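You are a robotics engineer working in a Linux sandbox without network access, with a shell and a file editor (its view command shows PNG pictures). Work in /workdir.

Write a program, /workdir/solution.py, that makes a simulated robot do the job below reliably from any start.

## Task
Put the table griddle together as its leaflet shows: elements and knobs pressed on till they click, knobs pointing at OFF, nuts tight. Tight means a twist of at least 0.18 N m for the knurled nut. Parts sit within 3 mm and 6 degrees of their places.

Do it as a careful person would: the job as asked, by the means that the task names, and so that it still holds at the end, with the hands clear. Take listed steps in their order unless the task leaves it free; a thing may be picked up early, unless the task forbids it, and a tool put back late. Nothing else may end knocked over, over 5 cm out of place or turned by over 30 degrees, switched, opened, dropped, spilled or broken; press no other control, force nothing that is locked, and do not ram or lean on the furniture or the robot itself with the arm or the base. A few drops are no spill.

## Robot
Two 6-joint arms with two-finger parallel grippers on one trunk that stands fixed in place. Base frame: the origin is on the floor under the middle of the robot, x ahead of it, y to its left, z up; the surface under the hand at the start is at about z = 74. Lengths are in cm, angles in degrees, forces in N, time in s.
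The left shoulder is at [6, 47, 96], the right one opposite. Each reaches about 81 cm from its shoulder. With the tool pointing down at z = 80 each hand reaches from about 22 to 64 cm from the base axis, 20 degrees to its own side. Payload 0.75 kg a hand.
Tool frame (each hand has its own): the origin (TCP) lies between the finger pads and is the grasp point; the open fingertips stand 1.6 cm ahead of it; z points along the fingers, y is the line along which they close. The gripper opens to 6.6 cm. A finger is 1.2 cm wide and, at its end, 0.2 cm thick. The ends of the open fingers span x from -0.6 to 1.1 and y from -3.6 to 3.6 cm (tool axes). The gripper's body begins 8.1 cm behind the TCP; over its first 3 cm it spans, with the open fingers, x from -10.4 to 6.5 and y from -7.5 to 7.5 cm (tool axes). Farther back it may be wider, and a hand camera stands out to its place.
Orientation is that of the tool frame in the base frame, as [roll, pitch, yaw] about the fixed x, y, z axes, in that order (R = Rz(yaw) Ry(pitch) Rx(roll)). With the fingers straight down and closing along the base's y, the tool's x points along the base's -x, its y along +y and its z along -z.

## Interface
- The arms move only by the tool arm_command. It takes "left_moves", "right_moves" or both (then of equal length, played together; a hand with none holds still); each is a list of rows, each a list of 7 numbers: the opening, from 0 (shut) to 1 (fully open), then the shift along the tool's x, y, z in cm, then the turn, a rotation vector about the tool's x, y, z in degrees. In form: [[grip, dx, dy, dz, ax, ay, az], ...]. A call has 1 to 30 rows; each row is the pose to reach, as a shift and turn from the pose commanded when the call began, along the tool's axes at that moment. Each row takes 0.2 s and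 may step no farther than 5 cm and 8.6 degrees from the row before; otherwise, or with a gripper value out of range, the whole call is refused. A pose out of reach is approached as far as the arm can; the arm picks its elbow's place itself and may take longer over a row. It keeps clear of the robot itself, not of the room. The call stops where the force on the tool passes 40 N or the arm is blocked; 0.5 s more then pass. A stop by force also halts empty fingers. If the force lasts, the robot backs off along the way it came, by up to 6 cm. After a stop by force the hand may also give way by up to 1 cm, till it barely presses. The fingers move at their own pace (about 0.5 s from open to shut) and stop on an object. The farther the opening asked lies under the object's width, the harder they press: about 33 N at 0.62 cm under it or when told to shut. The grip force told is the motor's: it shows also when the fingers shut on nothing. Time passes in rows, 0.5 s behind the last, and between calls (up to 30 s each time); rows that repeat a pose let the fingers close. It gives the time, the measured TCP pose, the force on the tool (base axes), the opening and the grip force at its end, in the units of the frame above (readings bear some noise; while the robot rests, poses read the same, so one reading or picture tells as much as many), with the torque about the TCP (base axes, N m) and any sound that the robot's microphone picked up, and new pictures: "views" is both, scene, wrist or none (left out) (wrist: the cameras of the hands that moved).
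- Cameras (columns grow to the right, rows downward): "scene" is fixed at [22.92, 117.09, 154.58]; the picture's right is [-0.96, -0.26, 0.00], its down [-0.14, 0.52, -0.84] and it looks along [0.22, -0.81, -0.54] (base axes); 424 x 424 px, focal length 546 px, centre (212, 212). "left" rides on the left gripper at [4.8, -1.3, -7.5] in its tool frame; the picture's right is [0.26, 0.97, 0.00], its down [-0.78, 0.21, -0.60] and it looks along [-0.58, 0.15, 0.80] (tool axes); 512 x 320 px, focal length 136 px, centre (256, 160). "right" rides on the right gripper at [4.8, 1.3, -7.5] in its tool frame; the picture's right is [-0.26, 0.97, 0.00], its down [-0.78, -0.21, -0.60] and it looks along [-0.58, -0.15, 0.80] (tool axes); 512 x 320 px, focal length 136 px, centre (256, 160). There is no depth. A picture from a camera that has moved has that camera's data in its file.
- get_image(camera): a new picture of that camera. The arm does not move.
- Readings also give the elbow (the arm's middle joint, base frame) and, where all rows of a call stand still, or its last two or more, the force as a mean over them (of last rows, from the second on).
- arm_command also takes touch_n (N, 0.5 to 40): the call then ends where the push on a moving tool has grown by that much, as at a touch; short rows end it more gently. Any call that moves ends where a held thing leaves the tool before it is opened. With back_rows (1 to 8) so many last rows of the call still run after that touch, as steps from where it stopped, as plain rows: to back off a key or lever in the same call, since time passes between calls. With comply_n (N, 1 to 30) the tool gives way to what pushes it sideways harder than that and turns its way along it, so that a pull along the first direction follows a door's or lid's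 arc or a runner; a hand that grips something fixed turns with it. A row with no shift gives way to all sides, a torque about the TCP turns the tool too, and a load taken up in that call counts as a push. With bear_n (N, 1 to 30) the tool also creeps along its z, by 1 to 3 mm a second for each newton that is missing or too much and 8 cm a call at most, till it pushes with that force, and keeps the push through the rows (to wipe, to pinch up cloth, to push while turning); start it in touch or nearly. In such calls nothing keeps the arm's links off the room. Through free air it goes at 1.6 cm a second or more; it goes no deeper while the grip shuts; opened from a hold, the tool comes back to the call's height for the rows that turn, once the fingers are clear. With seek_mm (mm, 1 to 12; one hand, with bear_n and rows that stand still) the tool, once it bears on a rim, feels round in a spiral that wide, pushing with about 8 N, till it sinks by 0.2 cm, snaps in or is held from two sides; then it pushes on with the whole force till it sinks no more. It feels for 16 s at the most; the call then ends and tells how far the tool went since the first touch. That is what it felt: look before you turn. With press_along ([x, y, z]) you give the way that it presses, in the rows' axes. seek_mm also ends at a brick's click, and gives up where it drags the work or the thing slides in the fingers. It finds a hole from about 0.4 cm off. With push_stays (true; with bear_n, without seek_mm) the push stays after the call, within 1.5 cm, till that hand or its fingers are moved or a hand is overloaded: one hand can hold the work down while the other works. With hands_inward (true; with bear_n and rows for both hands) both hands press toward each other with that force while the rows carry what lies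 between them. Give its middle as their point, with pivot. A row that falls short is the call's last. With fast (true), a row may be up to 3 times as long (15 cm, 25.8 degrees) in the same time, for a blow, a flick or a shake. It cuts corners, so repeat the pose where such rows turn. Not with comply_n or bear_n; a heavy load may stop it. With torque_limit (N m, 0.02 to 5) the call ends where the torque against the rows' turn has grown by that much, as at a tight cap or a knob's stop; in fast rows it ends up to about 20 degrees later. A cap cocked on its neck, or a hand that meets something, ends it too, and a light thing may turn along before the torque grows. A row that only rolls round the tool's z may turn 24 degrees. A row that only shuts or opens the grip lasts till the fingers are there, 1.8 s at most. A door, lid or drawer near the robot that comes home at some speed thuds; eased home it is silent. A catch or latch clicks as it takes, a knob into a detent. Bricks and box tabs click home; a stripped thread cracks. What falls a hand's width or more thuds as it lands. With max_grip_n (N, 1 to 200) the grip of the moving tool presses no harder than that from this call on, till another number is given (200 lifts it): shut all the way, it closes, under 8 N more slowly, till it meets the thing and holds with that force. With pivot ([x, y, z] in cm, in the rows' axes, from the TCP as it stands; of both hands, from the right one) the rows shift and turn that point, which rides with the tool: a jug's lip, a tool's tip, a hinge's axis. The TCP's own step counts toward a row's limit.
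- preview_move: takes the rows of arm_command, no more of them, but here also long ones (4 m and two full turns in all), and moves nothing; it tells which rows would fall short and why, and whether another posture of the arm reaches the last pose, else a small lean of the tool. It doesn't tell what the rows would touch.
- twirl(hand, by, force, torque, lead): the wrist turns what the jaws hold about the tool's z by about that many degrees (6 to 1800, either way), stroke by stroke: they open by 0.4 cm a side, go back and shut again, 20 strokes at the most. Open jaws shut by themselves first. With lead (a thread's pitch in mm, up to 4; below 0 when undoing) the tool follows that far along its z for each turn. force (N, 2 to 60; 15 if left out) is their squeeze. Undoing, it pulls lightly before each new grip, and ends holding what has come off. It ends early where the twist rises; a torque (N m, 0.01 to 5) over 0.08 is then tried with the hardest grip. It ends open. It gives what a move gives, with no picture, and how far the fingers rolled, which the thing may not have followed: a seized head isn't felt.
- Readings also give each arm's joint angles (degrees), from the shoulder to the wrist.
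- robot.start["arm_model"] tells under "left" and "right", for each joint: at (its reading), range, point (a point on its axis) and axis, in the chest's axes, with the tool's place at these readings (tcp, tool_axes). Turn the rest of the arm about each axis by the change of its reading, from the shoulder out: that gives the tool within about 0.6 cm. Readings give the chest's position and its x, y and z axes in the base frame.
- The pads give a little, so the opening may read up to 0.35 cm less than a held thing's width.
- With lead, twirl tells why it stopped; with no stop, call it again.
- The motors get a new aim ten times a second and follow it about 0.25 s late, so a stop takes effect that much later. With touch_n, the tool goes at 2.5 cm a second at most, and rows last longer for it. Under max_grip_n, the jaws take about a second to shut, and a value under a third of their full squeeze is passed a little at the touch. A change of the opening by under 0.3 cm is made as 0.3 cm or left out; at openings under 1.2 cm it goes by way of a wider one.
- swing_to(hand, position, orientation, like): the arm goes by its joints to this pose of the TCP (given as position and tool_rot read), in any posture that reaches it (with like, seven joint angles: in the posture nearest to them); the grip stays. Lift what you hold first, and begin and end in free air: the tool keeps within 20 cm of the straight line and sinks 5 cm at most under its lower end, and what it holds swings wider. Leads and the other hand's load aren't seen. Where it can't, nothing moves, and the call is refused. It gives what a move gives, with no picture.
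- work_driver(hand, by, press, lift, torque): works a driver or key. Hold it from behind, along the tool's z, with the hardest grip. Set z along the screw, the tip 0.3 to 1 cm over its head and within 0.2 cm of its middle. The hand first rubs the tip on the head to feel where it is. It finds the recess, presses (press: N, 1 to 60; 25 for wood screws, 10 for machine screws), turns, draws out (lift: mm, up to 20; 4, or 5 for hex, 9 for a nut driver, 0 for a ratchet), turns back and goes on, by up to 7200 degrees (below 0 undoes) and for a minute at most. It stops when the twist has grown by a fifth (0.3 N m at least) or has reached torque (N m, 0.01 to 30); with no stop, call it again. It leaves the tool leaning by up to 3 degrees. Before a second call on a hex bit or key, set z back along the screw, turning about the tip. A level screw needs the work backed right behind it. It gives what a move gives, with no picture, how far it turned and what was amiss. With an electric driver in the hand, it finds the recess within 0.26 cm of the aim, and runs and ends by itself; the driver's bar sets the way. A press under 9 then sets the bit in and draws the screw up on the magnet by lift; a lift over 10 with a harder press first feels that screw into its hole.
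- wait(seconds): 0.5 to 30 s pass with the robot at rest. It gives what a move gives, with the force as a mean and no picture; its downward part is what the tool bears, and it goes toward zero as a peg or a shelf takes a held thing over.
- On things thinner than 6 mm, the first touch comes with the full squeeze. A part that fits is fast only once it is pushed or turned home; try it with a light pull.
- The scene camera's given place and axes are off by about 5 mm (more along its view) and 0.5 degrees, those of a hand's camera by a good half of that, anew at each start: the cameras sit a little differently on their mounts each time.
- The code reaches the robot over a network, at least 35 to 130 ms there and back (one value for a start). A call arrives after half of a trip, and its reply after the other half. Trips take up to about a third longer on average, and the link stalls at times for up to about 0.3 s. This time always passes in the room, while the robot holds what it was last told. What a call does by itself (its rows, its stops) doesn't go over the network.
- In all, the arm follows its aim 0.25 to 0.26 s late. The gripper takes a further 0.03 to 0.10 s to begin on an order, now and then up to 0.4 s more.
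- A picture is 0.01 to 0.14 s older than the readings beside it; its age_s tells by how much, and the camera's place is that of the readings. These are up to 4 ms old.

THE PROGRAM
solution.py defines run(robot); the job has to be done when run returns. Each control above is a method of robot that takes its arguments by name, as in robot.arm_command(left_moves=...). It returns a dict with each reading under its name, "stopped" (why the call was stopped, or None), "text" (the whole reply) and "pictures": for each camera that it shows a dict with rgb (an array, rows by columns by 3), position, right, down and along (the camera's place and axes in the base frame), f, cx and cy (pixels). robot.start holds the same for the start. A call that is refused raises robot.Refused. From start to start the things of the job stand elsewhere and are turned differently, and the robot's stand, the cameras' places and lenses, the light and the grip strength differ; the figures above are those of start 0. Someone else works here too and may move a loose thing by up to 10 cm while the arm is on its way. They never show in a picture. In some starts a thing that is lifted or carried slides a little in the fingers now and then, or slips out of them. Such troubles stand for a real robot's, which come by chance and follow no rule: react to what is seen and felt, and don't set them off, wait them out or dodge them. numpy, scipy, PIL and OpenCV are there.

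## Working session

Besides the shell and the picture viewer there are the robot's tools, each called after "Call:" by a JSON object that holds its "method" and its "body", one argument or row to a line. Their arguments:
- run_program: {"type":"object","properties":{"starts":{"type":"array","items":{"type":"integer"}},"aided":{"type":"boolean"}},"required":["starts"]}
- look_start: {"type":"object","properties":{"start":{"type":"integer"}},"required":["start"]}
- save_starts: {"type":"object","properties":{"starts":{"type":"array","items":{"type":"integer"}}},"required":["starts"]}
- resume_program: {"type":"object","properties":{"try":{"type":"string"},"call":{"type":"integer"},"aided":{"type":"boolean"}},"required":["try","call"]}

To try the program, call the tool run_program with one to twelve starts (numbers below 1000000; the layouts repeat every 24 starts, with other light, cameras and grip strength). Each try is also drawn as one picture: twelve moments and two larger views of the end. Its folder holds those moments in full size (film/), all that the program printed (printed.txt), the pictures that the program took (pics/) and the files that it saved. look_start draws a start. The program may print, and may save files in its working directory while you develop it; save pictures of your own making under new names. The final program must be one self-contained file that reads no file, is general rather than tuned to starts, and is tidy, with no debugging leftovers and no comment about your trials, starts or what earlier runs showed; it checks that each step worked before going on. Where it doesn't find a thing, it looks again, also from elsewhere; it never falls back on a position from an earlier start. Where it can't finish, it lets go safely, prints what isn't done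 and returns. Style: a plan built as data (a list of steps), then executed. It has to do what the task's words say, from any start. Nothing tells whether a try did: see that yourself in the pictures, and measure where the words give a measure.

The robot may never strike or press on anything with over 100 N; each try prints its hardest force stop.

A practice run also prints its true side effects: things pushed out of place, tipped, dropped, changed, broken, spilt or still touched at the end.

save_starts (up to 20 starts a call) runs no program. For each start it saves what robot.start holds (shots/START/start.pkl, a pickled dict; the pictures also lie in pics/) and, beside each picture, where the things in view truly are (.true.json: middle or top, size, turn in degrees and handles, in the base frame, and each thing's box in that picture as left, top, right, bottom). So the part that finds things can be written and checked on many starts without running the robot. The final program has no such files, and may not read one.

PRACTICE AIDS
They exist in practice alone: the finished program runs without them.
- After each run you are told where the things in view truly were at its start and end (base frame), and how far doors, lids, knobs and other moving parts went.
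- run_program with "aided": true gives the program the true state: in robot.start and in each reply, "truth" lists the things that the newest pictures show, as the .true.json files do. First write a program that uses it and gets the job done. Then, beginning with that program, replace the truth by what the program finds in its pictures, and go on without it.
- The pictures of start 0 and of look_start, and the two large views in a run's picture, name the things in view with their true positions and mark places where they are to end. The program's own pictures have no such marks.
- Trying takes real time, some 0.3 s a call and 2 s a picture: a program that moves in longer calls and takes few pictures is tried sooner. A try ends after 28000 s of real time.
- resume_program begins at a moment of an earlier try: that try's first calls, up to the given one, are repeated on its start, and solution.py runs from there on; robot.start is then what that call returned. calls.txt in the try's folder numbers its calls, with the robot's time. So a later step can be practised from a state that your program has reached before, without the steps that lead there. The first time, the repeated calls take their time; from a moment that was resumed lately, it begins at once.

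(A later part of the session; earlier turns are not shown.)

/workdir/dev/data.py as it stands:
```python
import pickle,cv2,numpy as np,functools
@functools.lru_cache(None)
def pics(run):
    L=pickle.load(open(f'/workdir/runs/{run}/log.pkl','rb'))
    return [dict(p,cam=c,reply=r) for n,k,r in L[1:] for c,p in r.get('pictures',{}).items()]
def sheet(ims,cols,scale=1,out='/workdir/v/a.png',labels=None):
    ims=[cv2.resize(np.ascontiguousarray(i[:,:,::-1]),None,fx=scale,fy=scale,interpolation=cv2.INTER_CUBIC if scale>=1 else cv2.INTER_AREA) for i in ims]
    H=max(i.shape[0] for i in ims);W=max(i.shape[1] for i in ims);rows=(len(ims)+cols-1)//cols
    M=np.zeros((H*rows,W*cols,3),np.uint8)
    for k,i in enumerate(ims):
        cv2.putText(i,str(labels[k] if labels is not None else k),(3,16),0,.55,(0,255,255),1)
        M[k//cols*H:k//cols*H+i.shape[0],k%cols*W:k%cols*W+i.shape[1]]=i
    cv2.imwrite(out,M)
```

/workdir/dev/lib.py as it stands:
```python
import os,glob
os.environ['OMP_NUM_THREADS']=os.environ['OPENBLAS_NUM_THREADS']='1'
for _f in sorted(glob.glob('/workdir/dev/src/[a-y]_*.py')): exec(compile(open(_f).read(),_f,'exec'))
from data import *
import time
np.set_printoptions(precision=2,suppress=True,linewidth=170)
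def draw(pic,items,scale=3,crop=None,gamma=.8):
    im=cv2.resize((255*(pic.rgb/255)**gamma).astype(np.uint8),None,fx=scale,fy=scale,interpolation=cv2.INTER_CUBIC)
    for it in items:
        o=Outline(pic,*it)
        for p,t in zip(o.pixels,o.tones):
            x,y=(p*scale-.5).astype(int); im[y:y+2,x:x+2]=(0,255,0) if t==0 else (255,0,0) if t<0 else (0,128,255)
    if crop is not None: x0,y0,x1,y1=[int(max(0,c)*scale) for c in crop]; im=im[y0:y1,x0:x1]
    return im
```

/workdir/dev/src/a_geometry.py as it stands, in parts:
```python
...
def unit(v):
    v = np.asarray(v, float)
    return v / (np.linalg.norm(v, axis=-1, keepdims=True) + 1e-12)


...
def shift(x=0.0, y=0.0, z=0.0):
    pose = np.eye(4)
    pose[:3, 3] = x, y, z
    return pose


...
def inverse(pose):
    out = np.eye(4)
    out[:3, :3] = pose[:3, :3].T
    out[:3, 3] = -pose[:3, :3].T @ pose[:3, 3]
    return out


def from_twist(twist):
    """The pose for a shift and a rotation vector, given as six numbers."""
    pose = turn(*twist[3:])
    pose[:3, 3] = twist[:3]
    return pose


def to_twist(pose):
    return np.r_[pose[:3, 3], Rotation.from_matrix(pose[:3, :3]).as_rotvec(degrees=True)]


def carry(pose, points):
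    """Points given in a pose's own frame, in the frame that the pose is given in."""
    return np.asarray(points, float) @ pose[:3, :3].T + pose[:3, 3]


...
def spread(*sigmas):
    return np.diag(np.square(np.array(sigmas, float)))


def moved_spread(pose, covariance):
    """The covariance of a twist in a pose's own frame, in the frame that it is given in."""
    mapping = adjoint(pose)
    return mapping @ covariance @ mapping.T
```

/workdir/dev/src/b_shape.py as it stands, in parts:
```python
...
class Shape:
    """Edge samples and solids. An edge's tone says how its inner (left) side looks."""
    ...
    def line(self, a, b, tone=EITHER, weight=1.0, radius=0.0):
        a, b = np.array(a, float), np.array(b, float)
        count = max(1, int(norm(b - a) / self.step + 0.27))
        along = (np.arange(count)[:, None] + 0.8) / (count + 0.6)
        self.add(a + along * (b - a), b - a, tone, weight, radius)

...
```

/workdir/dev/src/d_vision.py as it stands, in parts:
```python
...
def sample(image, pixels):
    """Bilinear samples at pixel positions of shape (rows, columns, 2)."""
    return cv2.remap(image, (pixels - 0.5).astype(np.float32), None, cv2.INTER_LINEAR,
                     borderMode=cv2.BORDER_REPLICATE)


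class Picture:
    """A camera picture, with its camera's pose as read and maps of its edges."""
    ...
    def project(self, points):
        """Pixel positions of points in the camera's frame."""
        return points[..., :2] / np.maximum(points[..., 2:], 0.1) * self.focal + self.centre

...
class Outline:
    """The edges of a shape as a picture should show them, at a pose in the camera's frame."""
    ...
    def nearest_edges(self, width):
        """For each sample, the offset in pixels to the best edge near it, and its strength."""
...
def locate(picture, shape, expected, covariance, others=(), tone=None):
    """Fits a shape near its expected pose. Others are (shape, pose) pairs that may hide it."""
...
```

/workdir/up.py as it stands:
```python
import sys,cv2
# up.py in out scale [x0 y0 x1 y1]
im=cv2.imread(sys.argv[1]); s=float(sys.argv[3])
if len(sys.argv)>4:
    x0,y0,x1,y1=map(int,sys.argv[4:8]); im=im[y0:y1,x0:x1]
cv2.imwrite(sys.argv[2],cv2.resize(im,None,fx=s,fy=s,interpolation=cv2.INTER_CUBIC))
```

```bash
cd /workdir; python up.py start0/pics/000_scene.png v/a.png 2.5; cat shots/0/pics/*scene.true.json | head -c 2500; ls shots/0 shots/0/pics; python -c "
import pickle;p=pickle.load(open('dev/bf2.pkl','rb'));print({k:round(v,3) for k,v in p[0].items()})"
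```

```text
{"time_s": 0.0, "things": [{"name": "griddle base", "centre": [54.6, 4.5, 77.5], "size": [35.2, 19.7, 7.0], "yaw": -93.0, "tilt": 0, "foot_top_z": [74.0, 81.0], "box": [150, 173, 259, 264]}, {"name": "long splash guard", "centre": [44.6, -33.0, 77.7], "size": [25.0, 0.3, 6.2], "yaw": 0.0, "tilt": 2, "foot_top_z": [74.6, 80.8], "box": [232, 141, 313, 164]}, {"name": "grease cup", "centre": [34.1, -10.6, 75.4], "size": [5.2, 3.4, 2.8], "yaw": -49.0, "tilt": 0, "foot_top_z": [74.0, 76.8], "box": [285, 193, 307, 213]}, {"name": "ceramic rest", "centre": [60.4, -23.4, 74.6], "size": [7.0, 1.4, 1.2], "yaw": -99.0, "tilt": 0, "foot_top_z": [74.0, 75.2], "box": [208, 164, 221, 177]}, {"name": "ribbed plate", "centre": [40.1, 30.3, 75.3], "size": [12.3, 12.4, 2.6], "yaw": -90.0, "tilt": 0, "foot_top_z": [74.0, 76.6], "box": [206, 277, 275, 327]}, {"name": "lock pin", "centre": [30.9, -19.2, 75.5], "size": [1.6, 1.6, 3.1], "yaw": -19.0, "tilt": 0, "foot_top_z": [74.0, 77.1], "box": [308, 182, 315, 193]}, {"name": "side handle", "centre": [36.7, 42.8, 74.7], "size": [3.4, 9.6, 1.4], "yaw": 61.0, "tilt": 0, "foot_top_z": [74.0, 75.4], "box": [221, 325, 269, 365]}, {"name": "short splash guard", "centre": [36.9, -36.2, 77.7], "size": [12.0, 0.3, 6.2], "yaw": 0.0, "tilt": 2, "foot_top_z": [74.6, 80.8], "box": [280, 141, 319, 160]}, {"name": "ceramic rest", "centre": [67.7, -20.9, 74.6], "size": [7.0, 1.4, 1.2], "yaw": 11.0, "tilt": 0, "foot_top_z": [74.0, 75.2], "box": [177, 169, 201, 175]}, {"name": "flat plate", "centre": [54.3, 34.0, 75.3], "size": [12.3, 12.4, 2.6], "yaw": -88.0, "tilt": 0, "foot_top_z": [74.0, 76.6], "box": [136, 278, 208, 326]}, {"name": "lock pin", "centre": [39.9, 2.9, 75.5], "size": [1.6, 1.6, 3.1], "yaw": -13.0, "tilt": 0, "foot_top_z": [74.0, 77.1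], "box": [263, 220, 269, 232]}, {"name": "side handle", "centre": [78.0, 41.7, 74.7], "size": [3.4, 9.6, 1.4], "yaw": 113.0, "tilt": 0, "foot_top_z": [74.0, 75.4], "box": [31, 294, 80, 314]}, {"name": "short splash guard", "centre": [52.3, -36.2, 77.7], "size": [12.0, 0.3, 6.2], "yaw": 0.0, "tilt": 2, "foot_top_z": [74.6, 80.8], "box": [231, 136, 269, 150]}, {"name": "heating element", "centre": [39.1, -22.0, 74.7], "size": [9.1, 9.5, 1.6], "yaw": -90.0, "tilt": 0, "foot_top_z": [73.9, 75.5], "box": [267, 175, 301, 193]}, {"name": "knurled nut", "centre": [64.1, 40.1, 74.6], "size": [2.6, 2.6, 1.3], "yaw": -107.0, "tilt": 0, "foot_top_z": [74.0, 75.3], "box": [113, 304, 126, 315]}, {"name": "heatingshots/0:
pics
start.pkl

shots/0/pics:
000_left.json
000_left.png
000_left.true.json
000_right.json
000_right.png
000_right.true.json
000_scene.json
000_scene.png
000_scene.true.json
{'W': 14.149, 'F': -9.905, 'B': 9.85, 'H': 5.26, 'rx': 12.641, 'ry0': -4.296, 'ry1': 8.344, 'gx0': 13.212, 'gx1': 13.578, 'gy0': -4.064, 'gy1': 8.118, 'by0': -2.734, 'by1': 6.788, 'bz': 3.878, 'bc': 6.324, 'fx': 3.658, 'fz': 1.948, 'sx': 1.884, 'sy0': 4.046, 'sy1': 6.218, 'sz': 2.842, 'hy': 7.546, 'hw': 0.349, 'lz': 4.652, 'ly0': -3.689, 'ly1': 6.737, 'floor': 1.707, 'dx': 16.06, 'dy': 3.208, 'dz': 4.578, 'dr': 0.29, 'yc': 2.026, 'stz': 6.354, 'str': 0.3, 'px0': 7.336, 'px1': 12.712, 'py0': -8.899, 'py1': -5.287, 'pz': 3.888, 'k0': 2.107, 'kd': 5.821, 'ky': -7.6, 'kr': 0.918, 'my0': -5.752, 'my1': -5.247, 'ax': 12.619, 'ay0': 8.926, 'ay1': 9.281, 'dv': 0.107, 'dz2': 5.199, 'qx': 0.905, 'qy': 5.142, 'qr': 0.233, 'qz': 3.497, 'foot': 1.07, 'kz': 6.242, 'sr': 0.3, 'tip': 17.6, 'focal': 135.76, 'fy': -1.621, 'fw': 0.912, 'ft': 0.186, 'z0': -0.16, 'ins': 0, 'kh': 5.365}
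```

View /workdir/v/a.png

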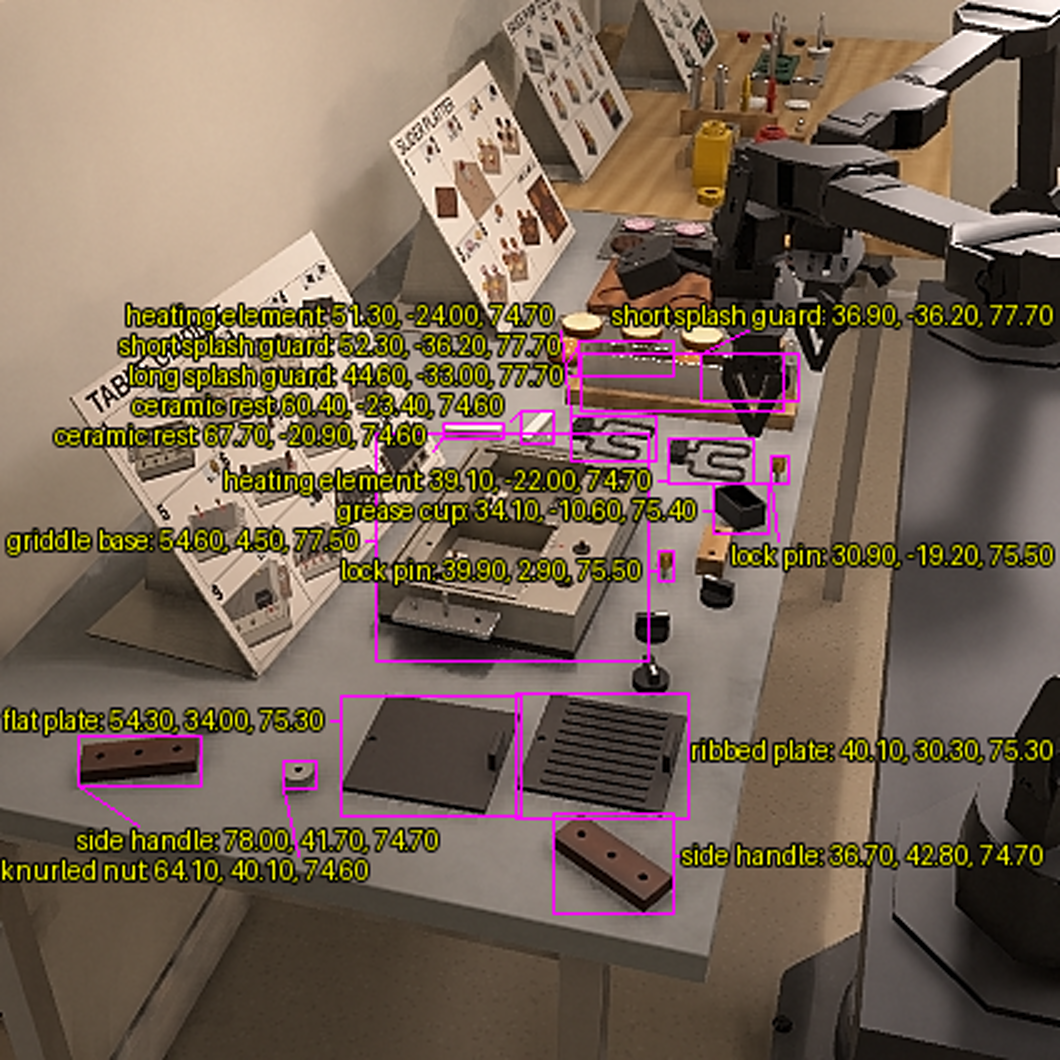

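```bash
cd /workdir/dev; cat > t.py <<'E'
from lib import *
for run in ('005_start20','005_start16','005_start11','005_start18'):
    P=pics(run);print(run,len(P),[(p['cam'],round(p['reply'][p['cam']+'_grip_width'],2)) for p in P[:14]], P[0]['f'],P[0]['cx'],P[0]['cy'])
P=pics('005_start20')
R=[p for p in P if p['cam']=='right'][:6]
sheet([(255*(R[i]['rgb']/255)**.6).astype(np.uint8) for i in (0,5)],1,2.2)
E
python t.py
```

```text
005_start20 28 [('right', 6.59), ('left', 6.59), ('right', 5.3), ('left', 5.3), ('right', 4.02), ('left', 4.02), ('right', 2.61), ('left', 2.61), ('right', 1.29), ('left', 1.29), ('right', 0.0), ('left', 0.0), ('right', 3.63), ('left', 3.59)] 135.8 256.0 160.0
005_start16 28 [('right', 6.59), ('left', 6.59), ('right', 5.29), ('left', 5.29), ('right', 4.0), ('left', 4.0), ('right', 2.59), ('left', 2.59), ('right', 1.3), ('left', 1.3), ('right', 0.0), ('left', 0.0), ('right', 3.59), ('left', 3.59)] 135.8 256.0 160.0
005_start11 12 [('right', 6.6), ('left', 6.6), ('right', 5.3), ('left', 5.3), ('right', 4.0), ('left', 4.0), ('right', 2.6), ('left', 2.6), ('right', 1.3), ('left', 1.3), ('right', 0.0), ('left', 0.0)] 135.8 256.0 160.0
005_start18 12 [('right', 6.59), ('left', 6.59), ('right', 5.3), ('left', 5.3), ('right', 4.0), ('left', 4.0), ('right', 2.59), ('left', 2.59), ('right', 1.3), ('left', 1.3), ('right', 0.0), ('left', 0.0)] 135.8 256.0 160.0
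```

View /workdir/v/a.png

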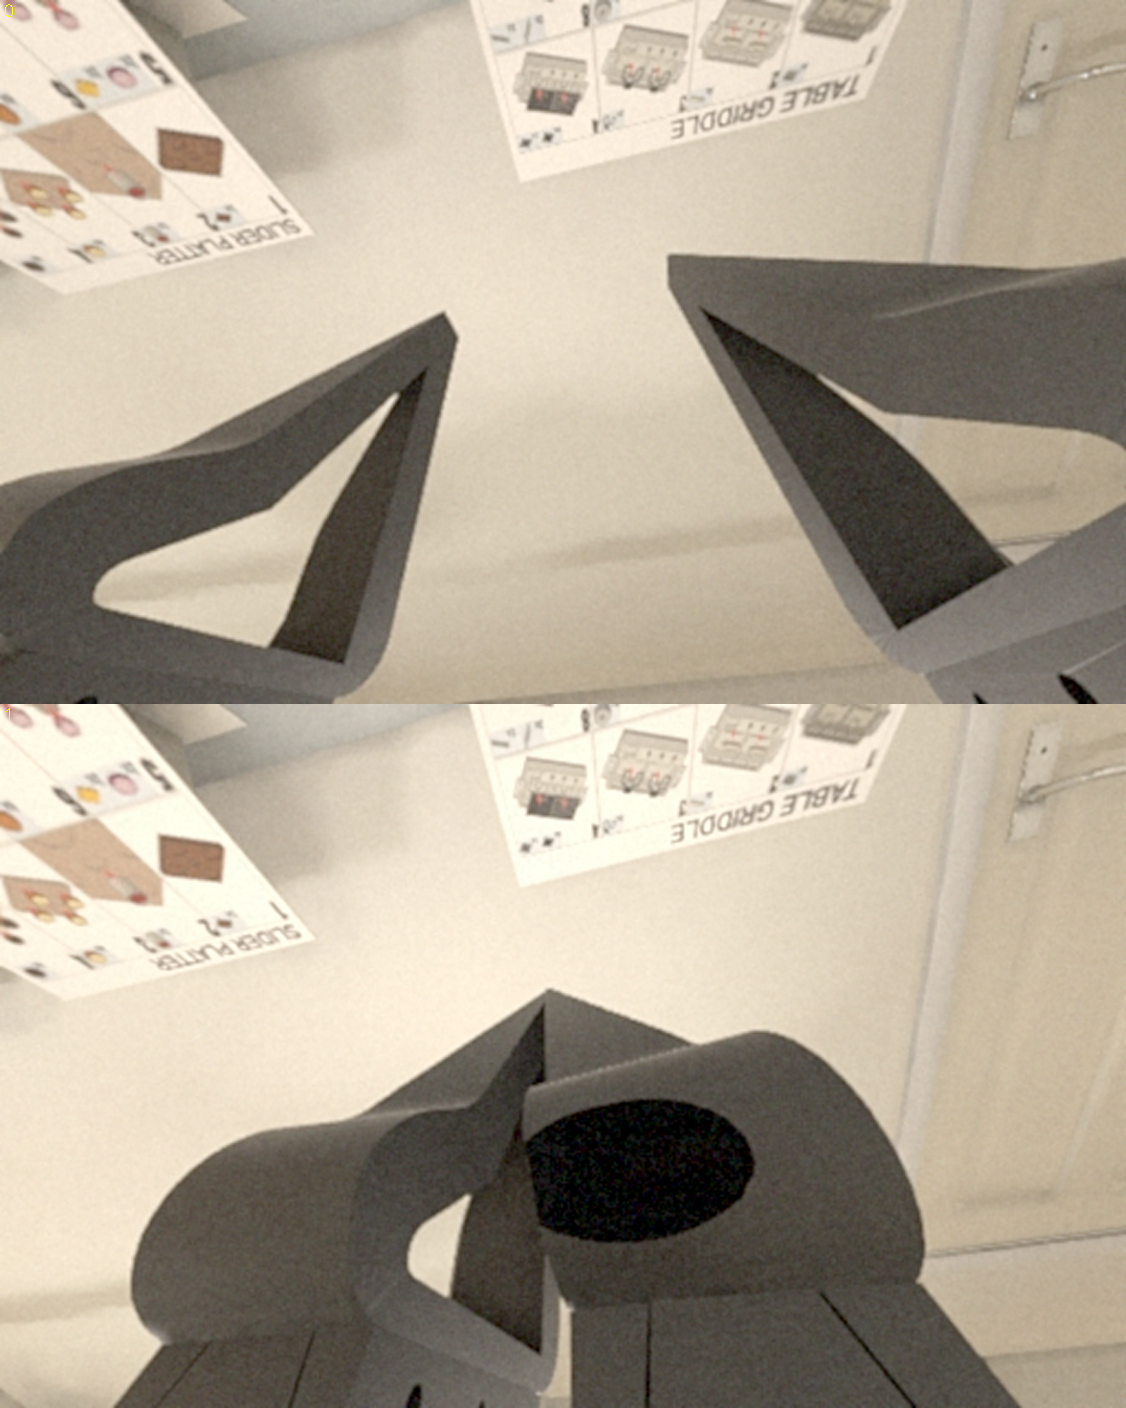

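```bash
cd /workdir/dev; cat > t.py <<'E'
from lib import *
def tool(r,h):
    T=shift(*r[h+'_position']);T[:3,:3]=Rotation.from_euler('xyz',r[h+'_tool_rot'],degrees=True).as_matrix();return T
ims=[]
for run in ('005_start20','005_start16'):
  P=pics(run)
  for p in P[:2]:
    h=p['cam'];pic=Picture(p);M=inverse(tool(p['reply'],h))@pic.pose
    print(h,M.round(4).tolist())
    for s in (-1,1):
        X,Z=np.meshgrid(np.arange(-4,4,.025),np.arange(3,-9,-.025))
        pts=np.stack([X,X*0+s*3.3,Z],-1);px=pic.project(carry(inverse(M),pts))
        im=(255*(sample(pic.rgb,px)/255)**.55).astype(np.uint8)
        im[::40]=(im[::40]*.7).astype(np.uint8);im[:,::40]=(im[:,::40]*.7).astype(np.uint8);im[120]=(255,0,0);im[:,160]=(255,0,0)
        ims.append(im)
sheet(ims,4,1)
E
python t.py
```

```text
right [[-0.2573, -0.7751, -0.5771, 4.9457], [0.9663, -0.2059, -0.1543, 1.3693], [0.0007, -0.5974, 0.802, -7.4831], [0.0, 0.0, 0.0, 1.0]]
left [[0.2546, -0.7763, -0.5766, 4.827], [0.967, 0.2039, 0.1526, -1.2714], [-0.0009, -0.5965, 0.8026, -7.5022], [0.0, 0.0, 0.0, 1.0]]
right [[-0.2562, -0.776, -0.5764, 4.9123], [0.9666, -0.206, -0.1525, 1.3073], [-0.0004, -0.5962, 0.8028, -7.5268], [0.0, 0.0, 0.0, 1.0]]
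left [[0.256, -0.7759, -0.5765, 4.8278], [0.9667, 0.2041, 0.1546, -1.3126], [-0.0023, -0.5969, 0.8023, -7.4605], [0.0, 0.0, 0.0, 1.0]]
```

View /workdir/v/a.png

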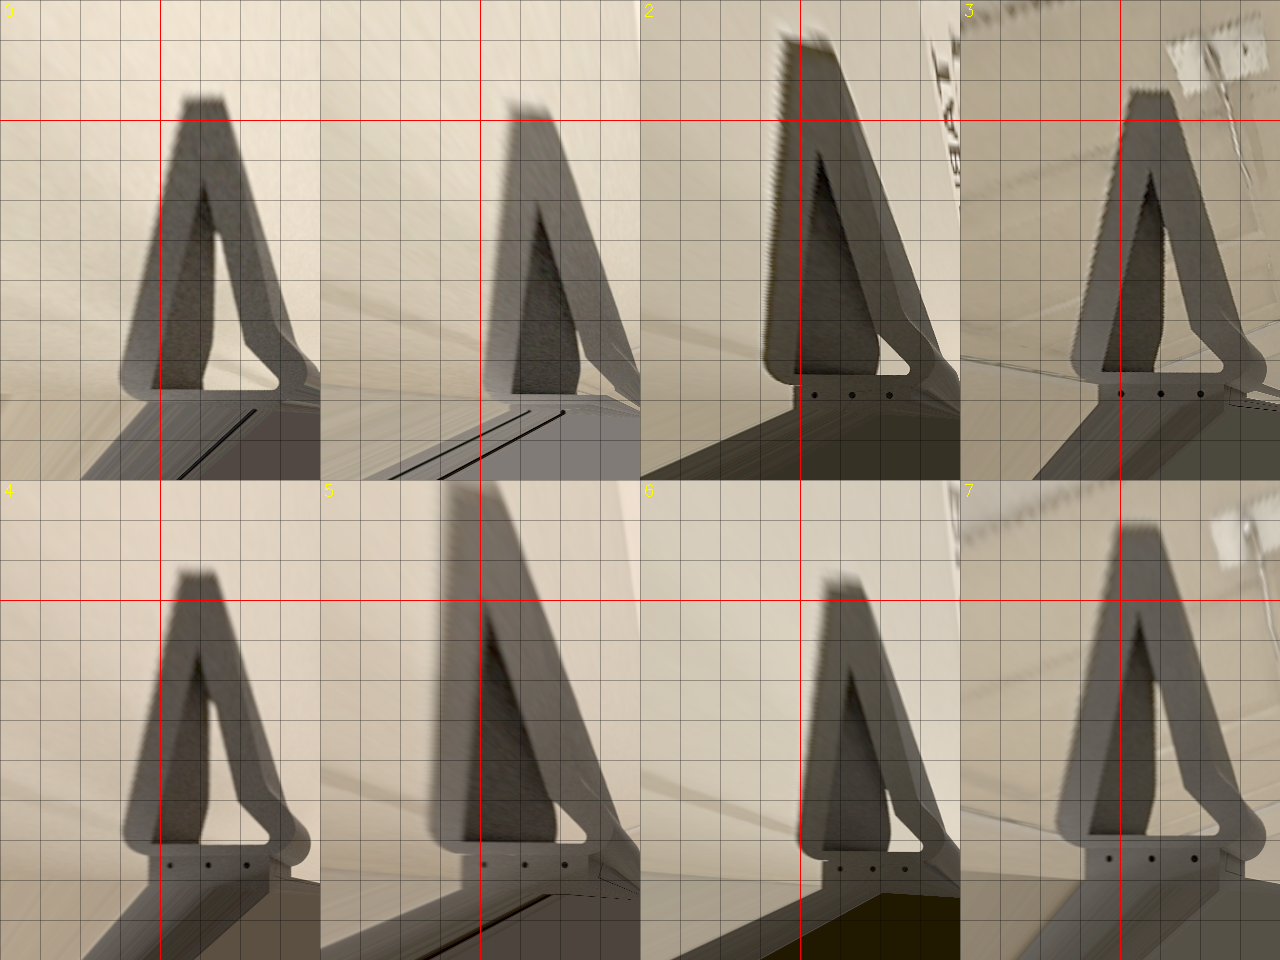

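```bash
cd /workdir/dev; cat > gba.py <<'E'
from lib import *
def group_ba(build,par,groups,widths,fixed=(),sig=.3,tone=None,quiet=False):
    """groups: dict(pose, prior=(expected,cov) or None, views=[(pic,arg,pre)]); shape pose in camera = pre@pose"""
    K=[k for k in par if k not in fixed]
    for w in widths:
        cache={}
        def model(arg):
            if arg not in cache:
                s=build(par,arg);dS=[]
                for k in K:
                    q=build(dict(par,**{k:par[k]+1e-6}),arg).samples
                    if q.shape!=s.samples.shape: q=2*s.samples-build(dict(par,**{k:par[k]-1e-6}),arg).samples
                    dS.append((q-s.samples)/1e-6)
                cache[arg]=s,np.array(dS).reshape(len(K),*s.samples.shape)
            return cache[arg]
        H=np.eye(len(K))/sig**2;g=np.zeros(len(K));back=[];Q=[];E=[]
        for G in groups:
            Haa=np.diag([3,3,3,.3,.3,.3]);Hab=np.zeros((6,len(K)));ga=np.zeros(6)
            for v in G['views']:
                pic,arg=v[:2];pose=v[2]@G['pose'] if len(v)>2 else G['pose']
                s,dS=model(arg);o=Outline(pic,s,pose,tone=tone)
                if len(o.points)<8: continue
                eye=inverse(pose)[:3,3];left=unit(np.cross(eye-s.samples[:,:3],s.samples[:,3:6]));allp=s.samples[:,:3]-left*s.samples[:,6:7]
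                look={p.tobytes():i for i,p in enumerate(allp)};idx=[look[p.tobytes()] for p in o.points]
                off,st=o.nearest_edges(w);A=np.einsum('ni,nij->nj',o.normals,o.motion)
                dP=dS[:,idx,:3]-left[idx]*dS[:,idx,6:7];B=np.einsum('nj,knj->nk',A[:,:3],dP)
                W=st*o.weights/.4**2;Haa=Haa+A.T*W@A;Hab+=A.T*W@B;ga+=A.T*W@off;H+=B.T*W@B;g+=B.T*W@off
                Q.append(np.average(st,weights=o.weights));E.append(np.average(off**2,weights=W+1e-9))
            if G.get('prior'):
                Pi=np.linalg.inv(G['prior'][1]);Haa=Haa+Pi;ga-=Pi@to_twist(inverse(G['prior'][0])@G['pose'])
            I=np.linalg.inv(Haa);H-=Hab.T@I@Hab;g-=Hab.T@I@ga;back.append((I,ga,Hab))
        d=np.linalg.solve(H,g)
        for k,x in zip(K,d): par[k]+=float(x)
        for G,b in zip(groups,back): G['pose']=G['pose']@from_twist(b[0]@(b[1]-b[2]@d));G['cov']=b[0]
    sd=np.sqrt(np.diag(np.linalg.inv(H)))
    if not quiet: print('q',np.mean(Q),'rms',np.sqrt(np.mean(E)));print(','.join(f'{k}={par[k]:.3f}'+('?' if e>.05 else '') for k,e in zip(K,sd)))
    return np.array(Q)
def tool(r,h):
    T=shift(*r[h+'_position']);T[:3,:3]=Rotation.from_euler('xyz',r[h+'_tool_rot'],degrees=True).as_matrix();return T
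class NS:
    def __init__(s,d): s.__dict__.update(d)
E
cat > fing.py <<'E'
from gba import *
par=dict(zt=1.55,xa=-.05,xb=1.05,xc=-1.4,xh=.55,zh=-.6,xe=-.7,xf=1.7,y0=.1,ys=1.,yt=.1,t0=.2,xg=1.95,yg=1.3,zb=-6.6)
def build(d,w):
    g=NS(d);s=Shape(step=.2)
    for k in (-1,1):
        y=k*(w/2*g.ys+g.y0);yt=k*(w/2*g.ys+g.yt)
        def L(a,b,tone=EITHER,weight=1): s.line(*((a,b) if k>0 else (b,a)),tone,weight)
        if w>5:
            L((g.xc,y,-5.5),(g.xa,yt,g.zt),DARK);L((g.xa,yt,g.zt),(g.xb,yt,g.zt),DARK,2)
            L((g.xh,y,g.zh),(g.xe,y,-6.3));L((g.xh,y,g.zh),(g.xf,y,-5));
        L((g.xb,yt+k*g.t0,g.zt),(g.xg,y+k*g.yg,-3),DARK)
    return s
if __name__=='__main__':
    import glob
    G=[]
    for run in ('005_start20','005_start16','005_start11','005_start18'):
      for h in ('left','right'):
        P=[p for p in pics(run) if p['cam']==h][:6];pic=Picture(P[0]);M=inverse(tool(P[0]['reply'],h))@pic.pose
        cov=moved_spread(M,spread(.28,.28,.28,.3,.3,.3));f=locate(pic,build(par,6.6),inverse(M),cov*1.5)
        print(run,h,f.quality,to_twist(inverse(M)@inverse(f.pose)))
        G.append(dict(pose=f.pose,prior=(inverse(M),cov),views=[(Picture(p),p['reply'][h+'_grip_width']) for p in P[:3]],P=P,h=h))
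    group_ba(build,par,G,[4,3,3,2,2,1.5,1,1,1,.8,.8],fixed=('ys',))
    group_ba(build,par,G,[1,.8,.8])
    for g in G: print(to_twist(g['prior'][0]@inverse(g['pose'])))
    pickle.dump((par,[g['pose'] for g in G]),open('fing.pkl','wb'))
    sheet([draw(Picture(p),[(build(par,p['reply'][g['h']+'_grip_width']),g['pose'])],1.3) for g in G[:2] for p in g['P'][::2]],2)
E
python fing.py
```

```text
005_start20 left 0.4323242653881867 [-0.05 -0.09  0.14  0.21 -0.19 -0.46]
005_start20 right 0.3166627979547822 [-0.41  0.07  0.34  0.76  0.4   0.82]
005_start16 left 0.2881936076663598 [ 0.27  0.14  0.04 -0.14 -0.02  0.08]
005_start16 right 0.2239234578516596 [ 0.18  0.04 -0.01  0.06  0.38  0.14]
005_start11 left 0.21721098885382756 [-0.02  0.09 -0.11 -0.05 -0.39 -0.28]
005_start11 right 0.3248979833738447 [ 0.1  -0.05 -0.34  0.19  0.09 -0.03]
005_start18 left 0.35059552964760726 [ 0.12 -0.08 -0.08  0.12  0.24  0.06]
005_start18 right 0.4981570166664547 [ 0.08  0.22 -0.43  0.59  0.03  0.24]
q 0.27906594854150973 rms 0.6023507153799368
zt=4.451?,xa=-1.522?,xb=0.640?,xc=-1.955?,xh=0.125?,zh=0.434?,xe=-1.027?,xf=1.728?,y0=0.292,yt=0.852,t0=-1.313,xg=1.933?,yg=1.980,zb=-6.600?
q 0.2942404846739418 rms 0.536035948576135
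zt=4.582?,xa=-1.583?,xb=0.656?,xc=-2.131?,xh=0.023?,zh=0.537?,xe=-1.153?,xf=1.625?,y0=0.310,ys=1.022,yt=0.852,t0=-1.659?,xg=1.758?,yg=2.473?,zb=-6.600?
[-0.14 -0.2   0.13  0.98 -2.06 -1.98]
[-0.11 -0.27  0.75 -0.14 -0.2   2.58]
[ 0.07  0.09 -0.06  0.59 -0.9  -1.91]
[ 0.12 -0.21  0.43  0.3   1.72  0.21]
[-0.2   0.08 -0.18  0.84 -1.56 -2.5 ]
[-0.02 -0.29  0.1   0.69  1.78 -0.06]
[-0.06 -0.26 -0.08  0.39 -0.85 -1.52]
[-0.11 -0.09  0.04  0.57  2.16  0.04]
```

View /workdir/v/a.png

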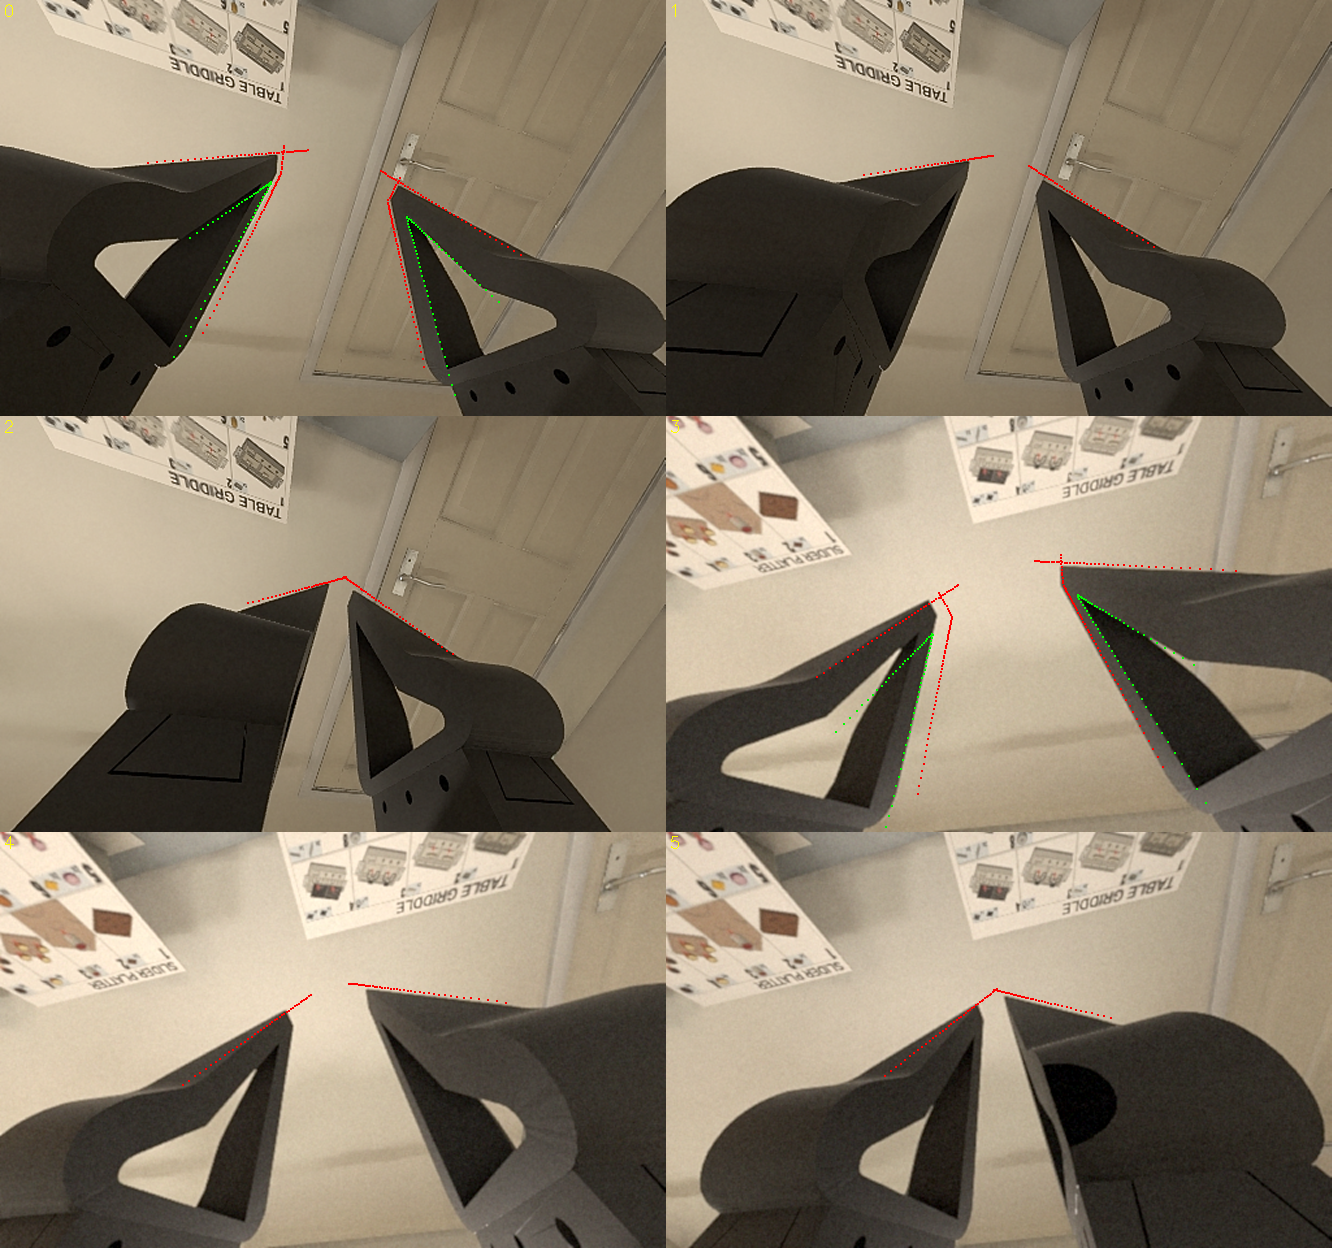

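```bash
cd /workdir/dev; sed -i 's/(a,b) if k>0 else (b,a)/(a,b) if k<0 else (b,a)/' fing.py; python fing.py
```

```text
005_start20 left 0.6990451841542412 [ 0.06 -0.03  0.16  0.91 -1.24 -0.83]
005_start20 right 0.6503974527580918 [-0.18  0.05  0.96  0.67  1.53  0.74]
005_start16 left 0.6671983441965366 [ 0.37  0.27  0.03  0.84 -0.88 -0.38]
005_start16 right 0.6221449749096466 [ 0.05  0.18 -0.02  1.25  1.51  0.56]
005_start11 left 0.5837039816589871 [ 0.06  0.2  -0.12  0.78 -1.14 -0.87]
005_start11 right 0.6662984032783141 [-0.01  0.06 -0.33  1.21  1.18  0.51]
005_start18 left 0.6900514030187938 [ 0.22 -0.   -0.07  0.94 -0.84 -0.49]
005_start18 right 0.7145651958017379 [-0.04  0.27 -0.42  1.06  1.11  0.55]
q 0.8373672719241454 rms 0.2807231413254553
zt=1.249?,xa=-0.277?,xb=0.809?,xc=-1.653?,xh=0.158?,zh=-0.832?,xe=-0.865?,xf=1.351?,y0=0.366,yt=0.216,t0=-0.027,xg=1.849?,yg=1.123,zb=-6.600?
q 0.8403480329202045 rms 0.26996762985715694
zt=-0.632?,xa=0.623?,xb=1.475?,xc=-0.412?,xh=0.950?,zh=-2.256?,xe=0.190?,xf=1.738?,y0=0.278,ys=0.794,yt=0.149,t0=-0.013,xg=2.054?,yg=0.589?,zb=-6.600?
[ 0.2   0.47 -0.23  0.2  -1.32 -0.81]
[-0.31  0.52  0.49 -0.1   1.6   0.68]
[ 0.48  0.7  -0.33  0.14 -0.96 -0.26]
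[-0.11  0.59 -0.32  0.41  1.53  0.45]
[ 0.22  0.66 -0.46  0.29 -1.36 -0.84]
[-0.17  0.55 -0.66  0.59  1.44  0.36]
[ 0.34  0.49 -0.43  0.23 -0.94 -0.44]
[-0.18  0.74 -0.74  0.38  1.26  0.49]
```

View /workdir/v/a.png

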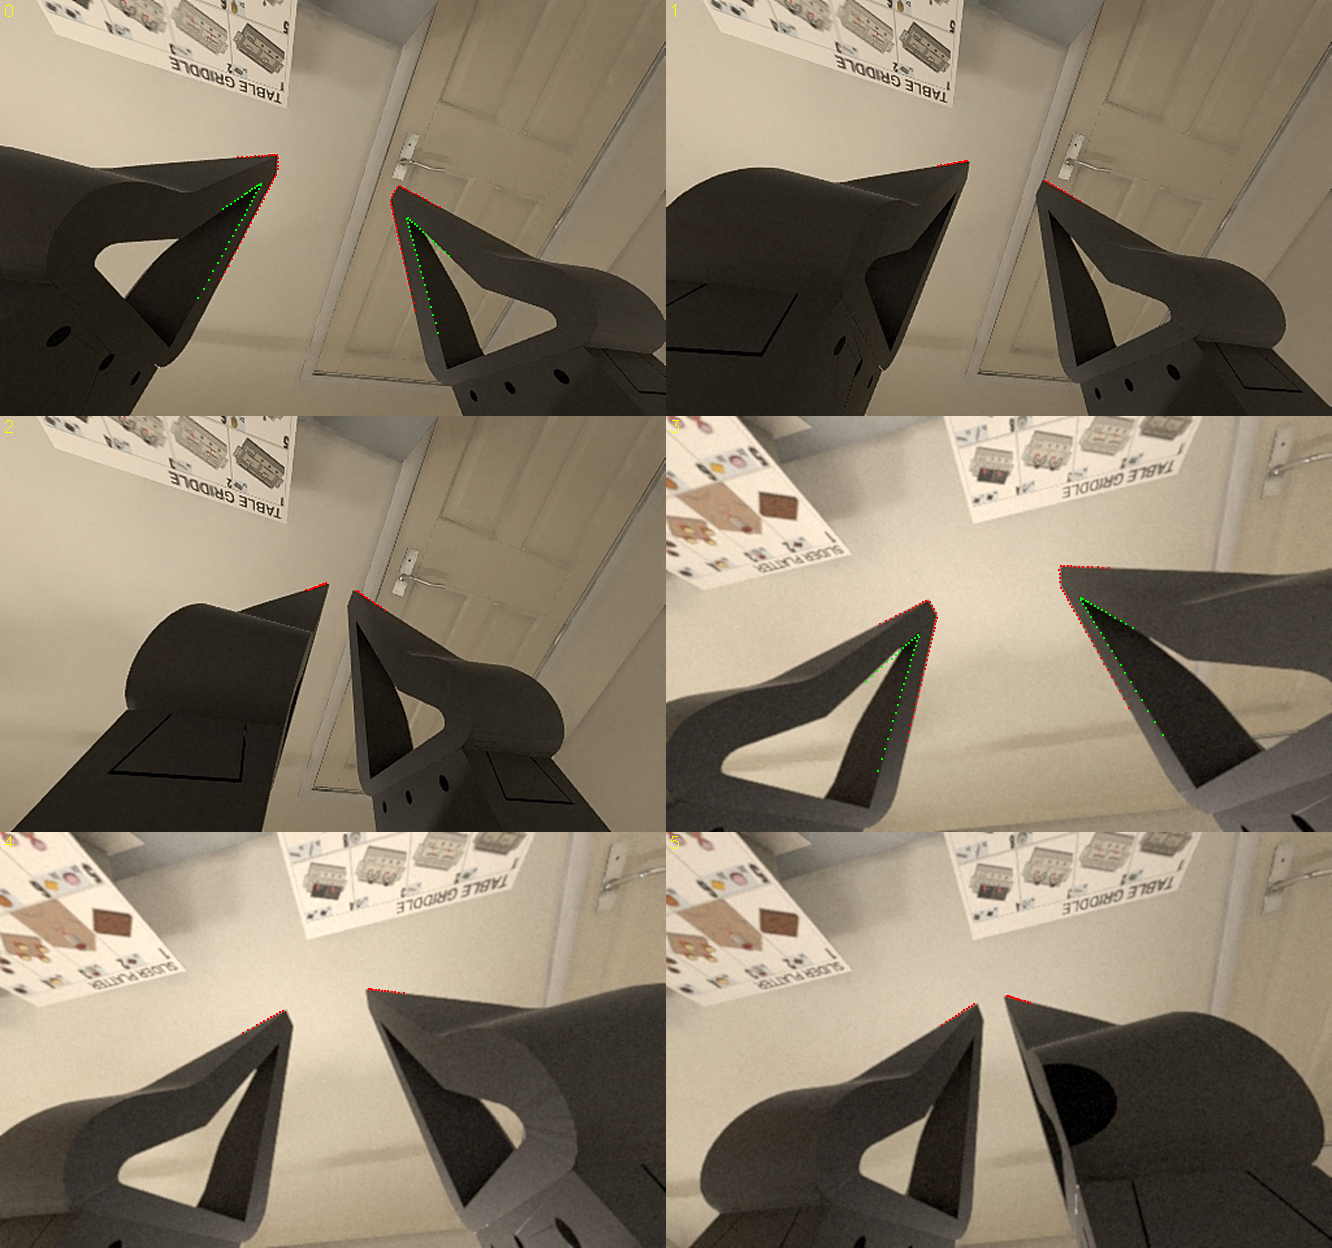

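```bash
cd /workdir/dev; cat > fing.py <<'E'
from gba import *
par=dict(zt=1.25,zt2=1.25,xa=-.28,xb=.81,xc=-1.65,xh=.16,zh=-.83,xe=-.865,xf=1.35,y0=.25,yx=0,yz=0.,t0=0.,xg=1.85,yg=1.12,zb=-6.6,rot=0,dz=0,dx=0,xo=.81)
def build(d,arg):
    w,near=arg
    g=NS(d);s=Shape(step=.2)
    for k in (-1,1):
        def P(x,z,t=0): return (x+g.dx*(6.6-w),k*(w/2+g.y0+g.yx*x+g.yz*z+t+g.rot*z*(6.6-w)),z+g.dz*(6.6-w))
        def L(a,b,tone=EITHER,weight=1): s.line(*((a,b) if k<0 else (b,a)),tone,weight)
        if w>5 or k!=near:
            L(P(g.xc,-5.5),P(g.xa,g.zt),DARK);L(P(g.xa,g.zt),P(g.xb,g.zt2),DARK,2)
            L(P(g.xh,g.zh),P(g.xe,-6.3));L(P(g.xh,g.zh),P(g.xf,-5));
        L(P(g.xo,1.25,g.t0),P(g.xg,-3,g.yg),DARK)
    return s
if __name__=='__main__':
    import glob
    G=[]
    for run in ('005_start20','005_start16','005_start11','005_start18'):
      for h in ('left','right'):
        near=1 if h=='right' else -1
        P=[p for p in pics(run) if p['cam']==h][:6];pic=Picture(P[0]);M=inverse(tool(P[0]['reply'],h))@pic.pose
        cov=moved_spread(M,spread(.28,.28,.28,.3,.3,.3));f=locate(pic,build(par,(6.6,near)),inverse(M),cov*1.5)
        G.append(dict(pose=f.pose,prior=(inverse(M),cov),views=[(Picture(p),(p['reply'][h+'_grip_width'],near)) for p in P[:5]],P=P,h=h,near=near))
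    group_ba(build,par,G,[4,3,3,2,2,1.5,1,1,1,.8,.8],fixed=('rot','dz','dx'))
    for g in G: print(to_twist(g['prior'][0]@inverse(g['pose'])))
    group_ba(build,par,G,[1,1,1,.8,.8,.8])
    for g in G: print(to_twist(g['prior'][0]@inverse(g['pose'])))
    pickle.dump((par,[g['pose'] for g in G]),open('fing.pkl','wb'))
    sheet([draw(Picture(p),[(build(par,(p['reply'][g['h']+'_grip_width'],g['near'])),g['pose'])],3,(150,100,360,230)) for g in G[1:2] for p in g['P']],2)
E
python fing.py
```

```text
q 0.6858966020151 rms 0.3226550898737386
zt=1.299?,zt2=1.301?,xa=0.106?,xb=0.801?,xc=-2.383?,xh=-0.009?,zh=1.587?,xe=-1.466?,xf=1.373?,y0=0.130,yx=0.000,yz=-0.101,t0=0.233,xg=1.929?,yg=1.658,zb=-6.600?,xo=1.067?
[-0.17 -0.17  0.1  -0.14 -0.02 -0.19]
[ 0.04 -0.05  0.96  0.04  0.29  0.09]
[ 0.21  0.16 -0.02  0.04 -0.04  0.18]
[ 0.35 -0.02 -0.01  0.19 -0.05 -0.19]
[-0.18  0.07 -0.14  0.06  0.02 -0.35]
[ 0.18 -0.12 -0.41  0.13  0.25 -0.23]
[ 0.03 -0.16 -0.14 -0.19  0.17  0.07]
[ 0.18  0.12 -0.51 -0.06  0.03 -0.09]
q 0.6890194093807025 rms 0.3116419092020754
zt=1.301?,zt2=1.304?,xa=0.109?,xb=0.801?,xc=-2.382?,xh=0.007?,zh=1.610?,xe=-1.491?,xf=1.371?,y0=0.125,yx=0.001,yz=-0.101,t0=0.291,xg=1.916?,yg=1.707,zb=-6.600?,rot=-0.000,dz=-0.013,dx=0.002,xo=1.053?
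[-0.16 -0.17  0.11 -0.13 -0.07 -0.14]
[ 0.03 -0.05  0.96  0.02  0.33  0.05]
[ 0.22  0.16 -0.01  0.03 -0.07  0.21]
[ 0.33 -0.02 -0.01  0.18  0.02 -0.24]
[-0.16  0.07 -0.14  0.05 -0.06 -0.3 ]
[ 0.16 -0.11 -0.4   0.15  0.31 -0.27]
[ 0.04 -0.15 -0.13 -0.16  0.14  0.1 ]
[ 0.16  0.12 -0.51 -0.05  0.11 -0.14]
```

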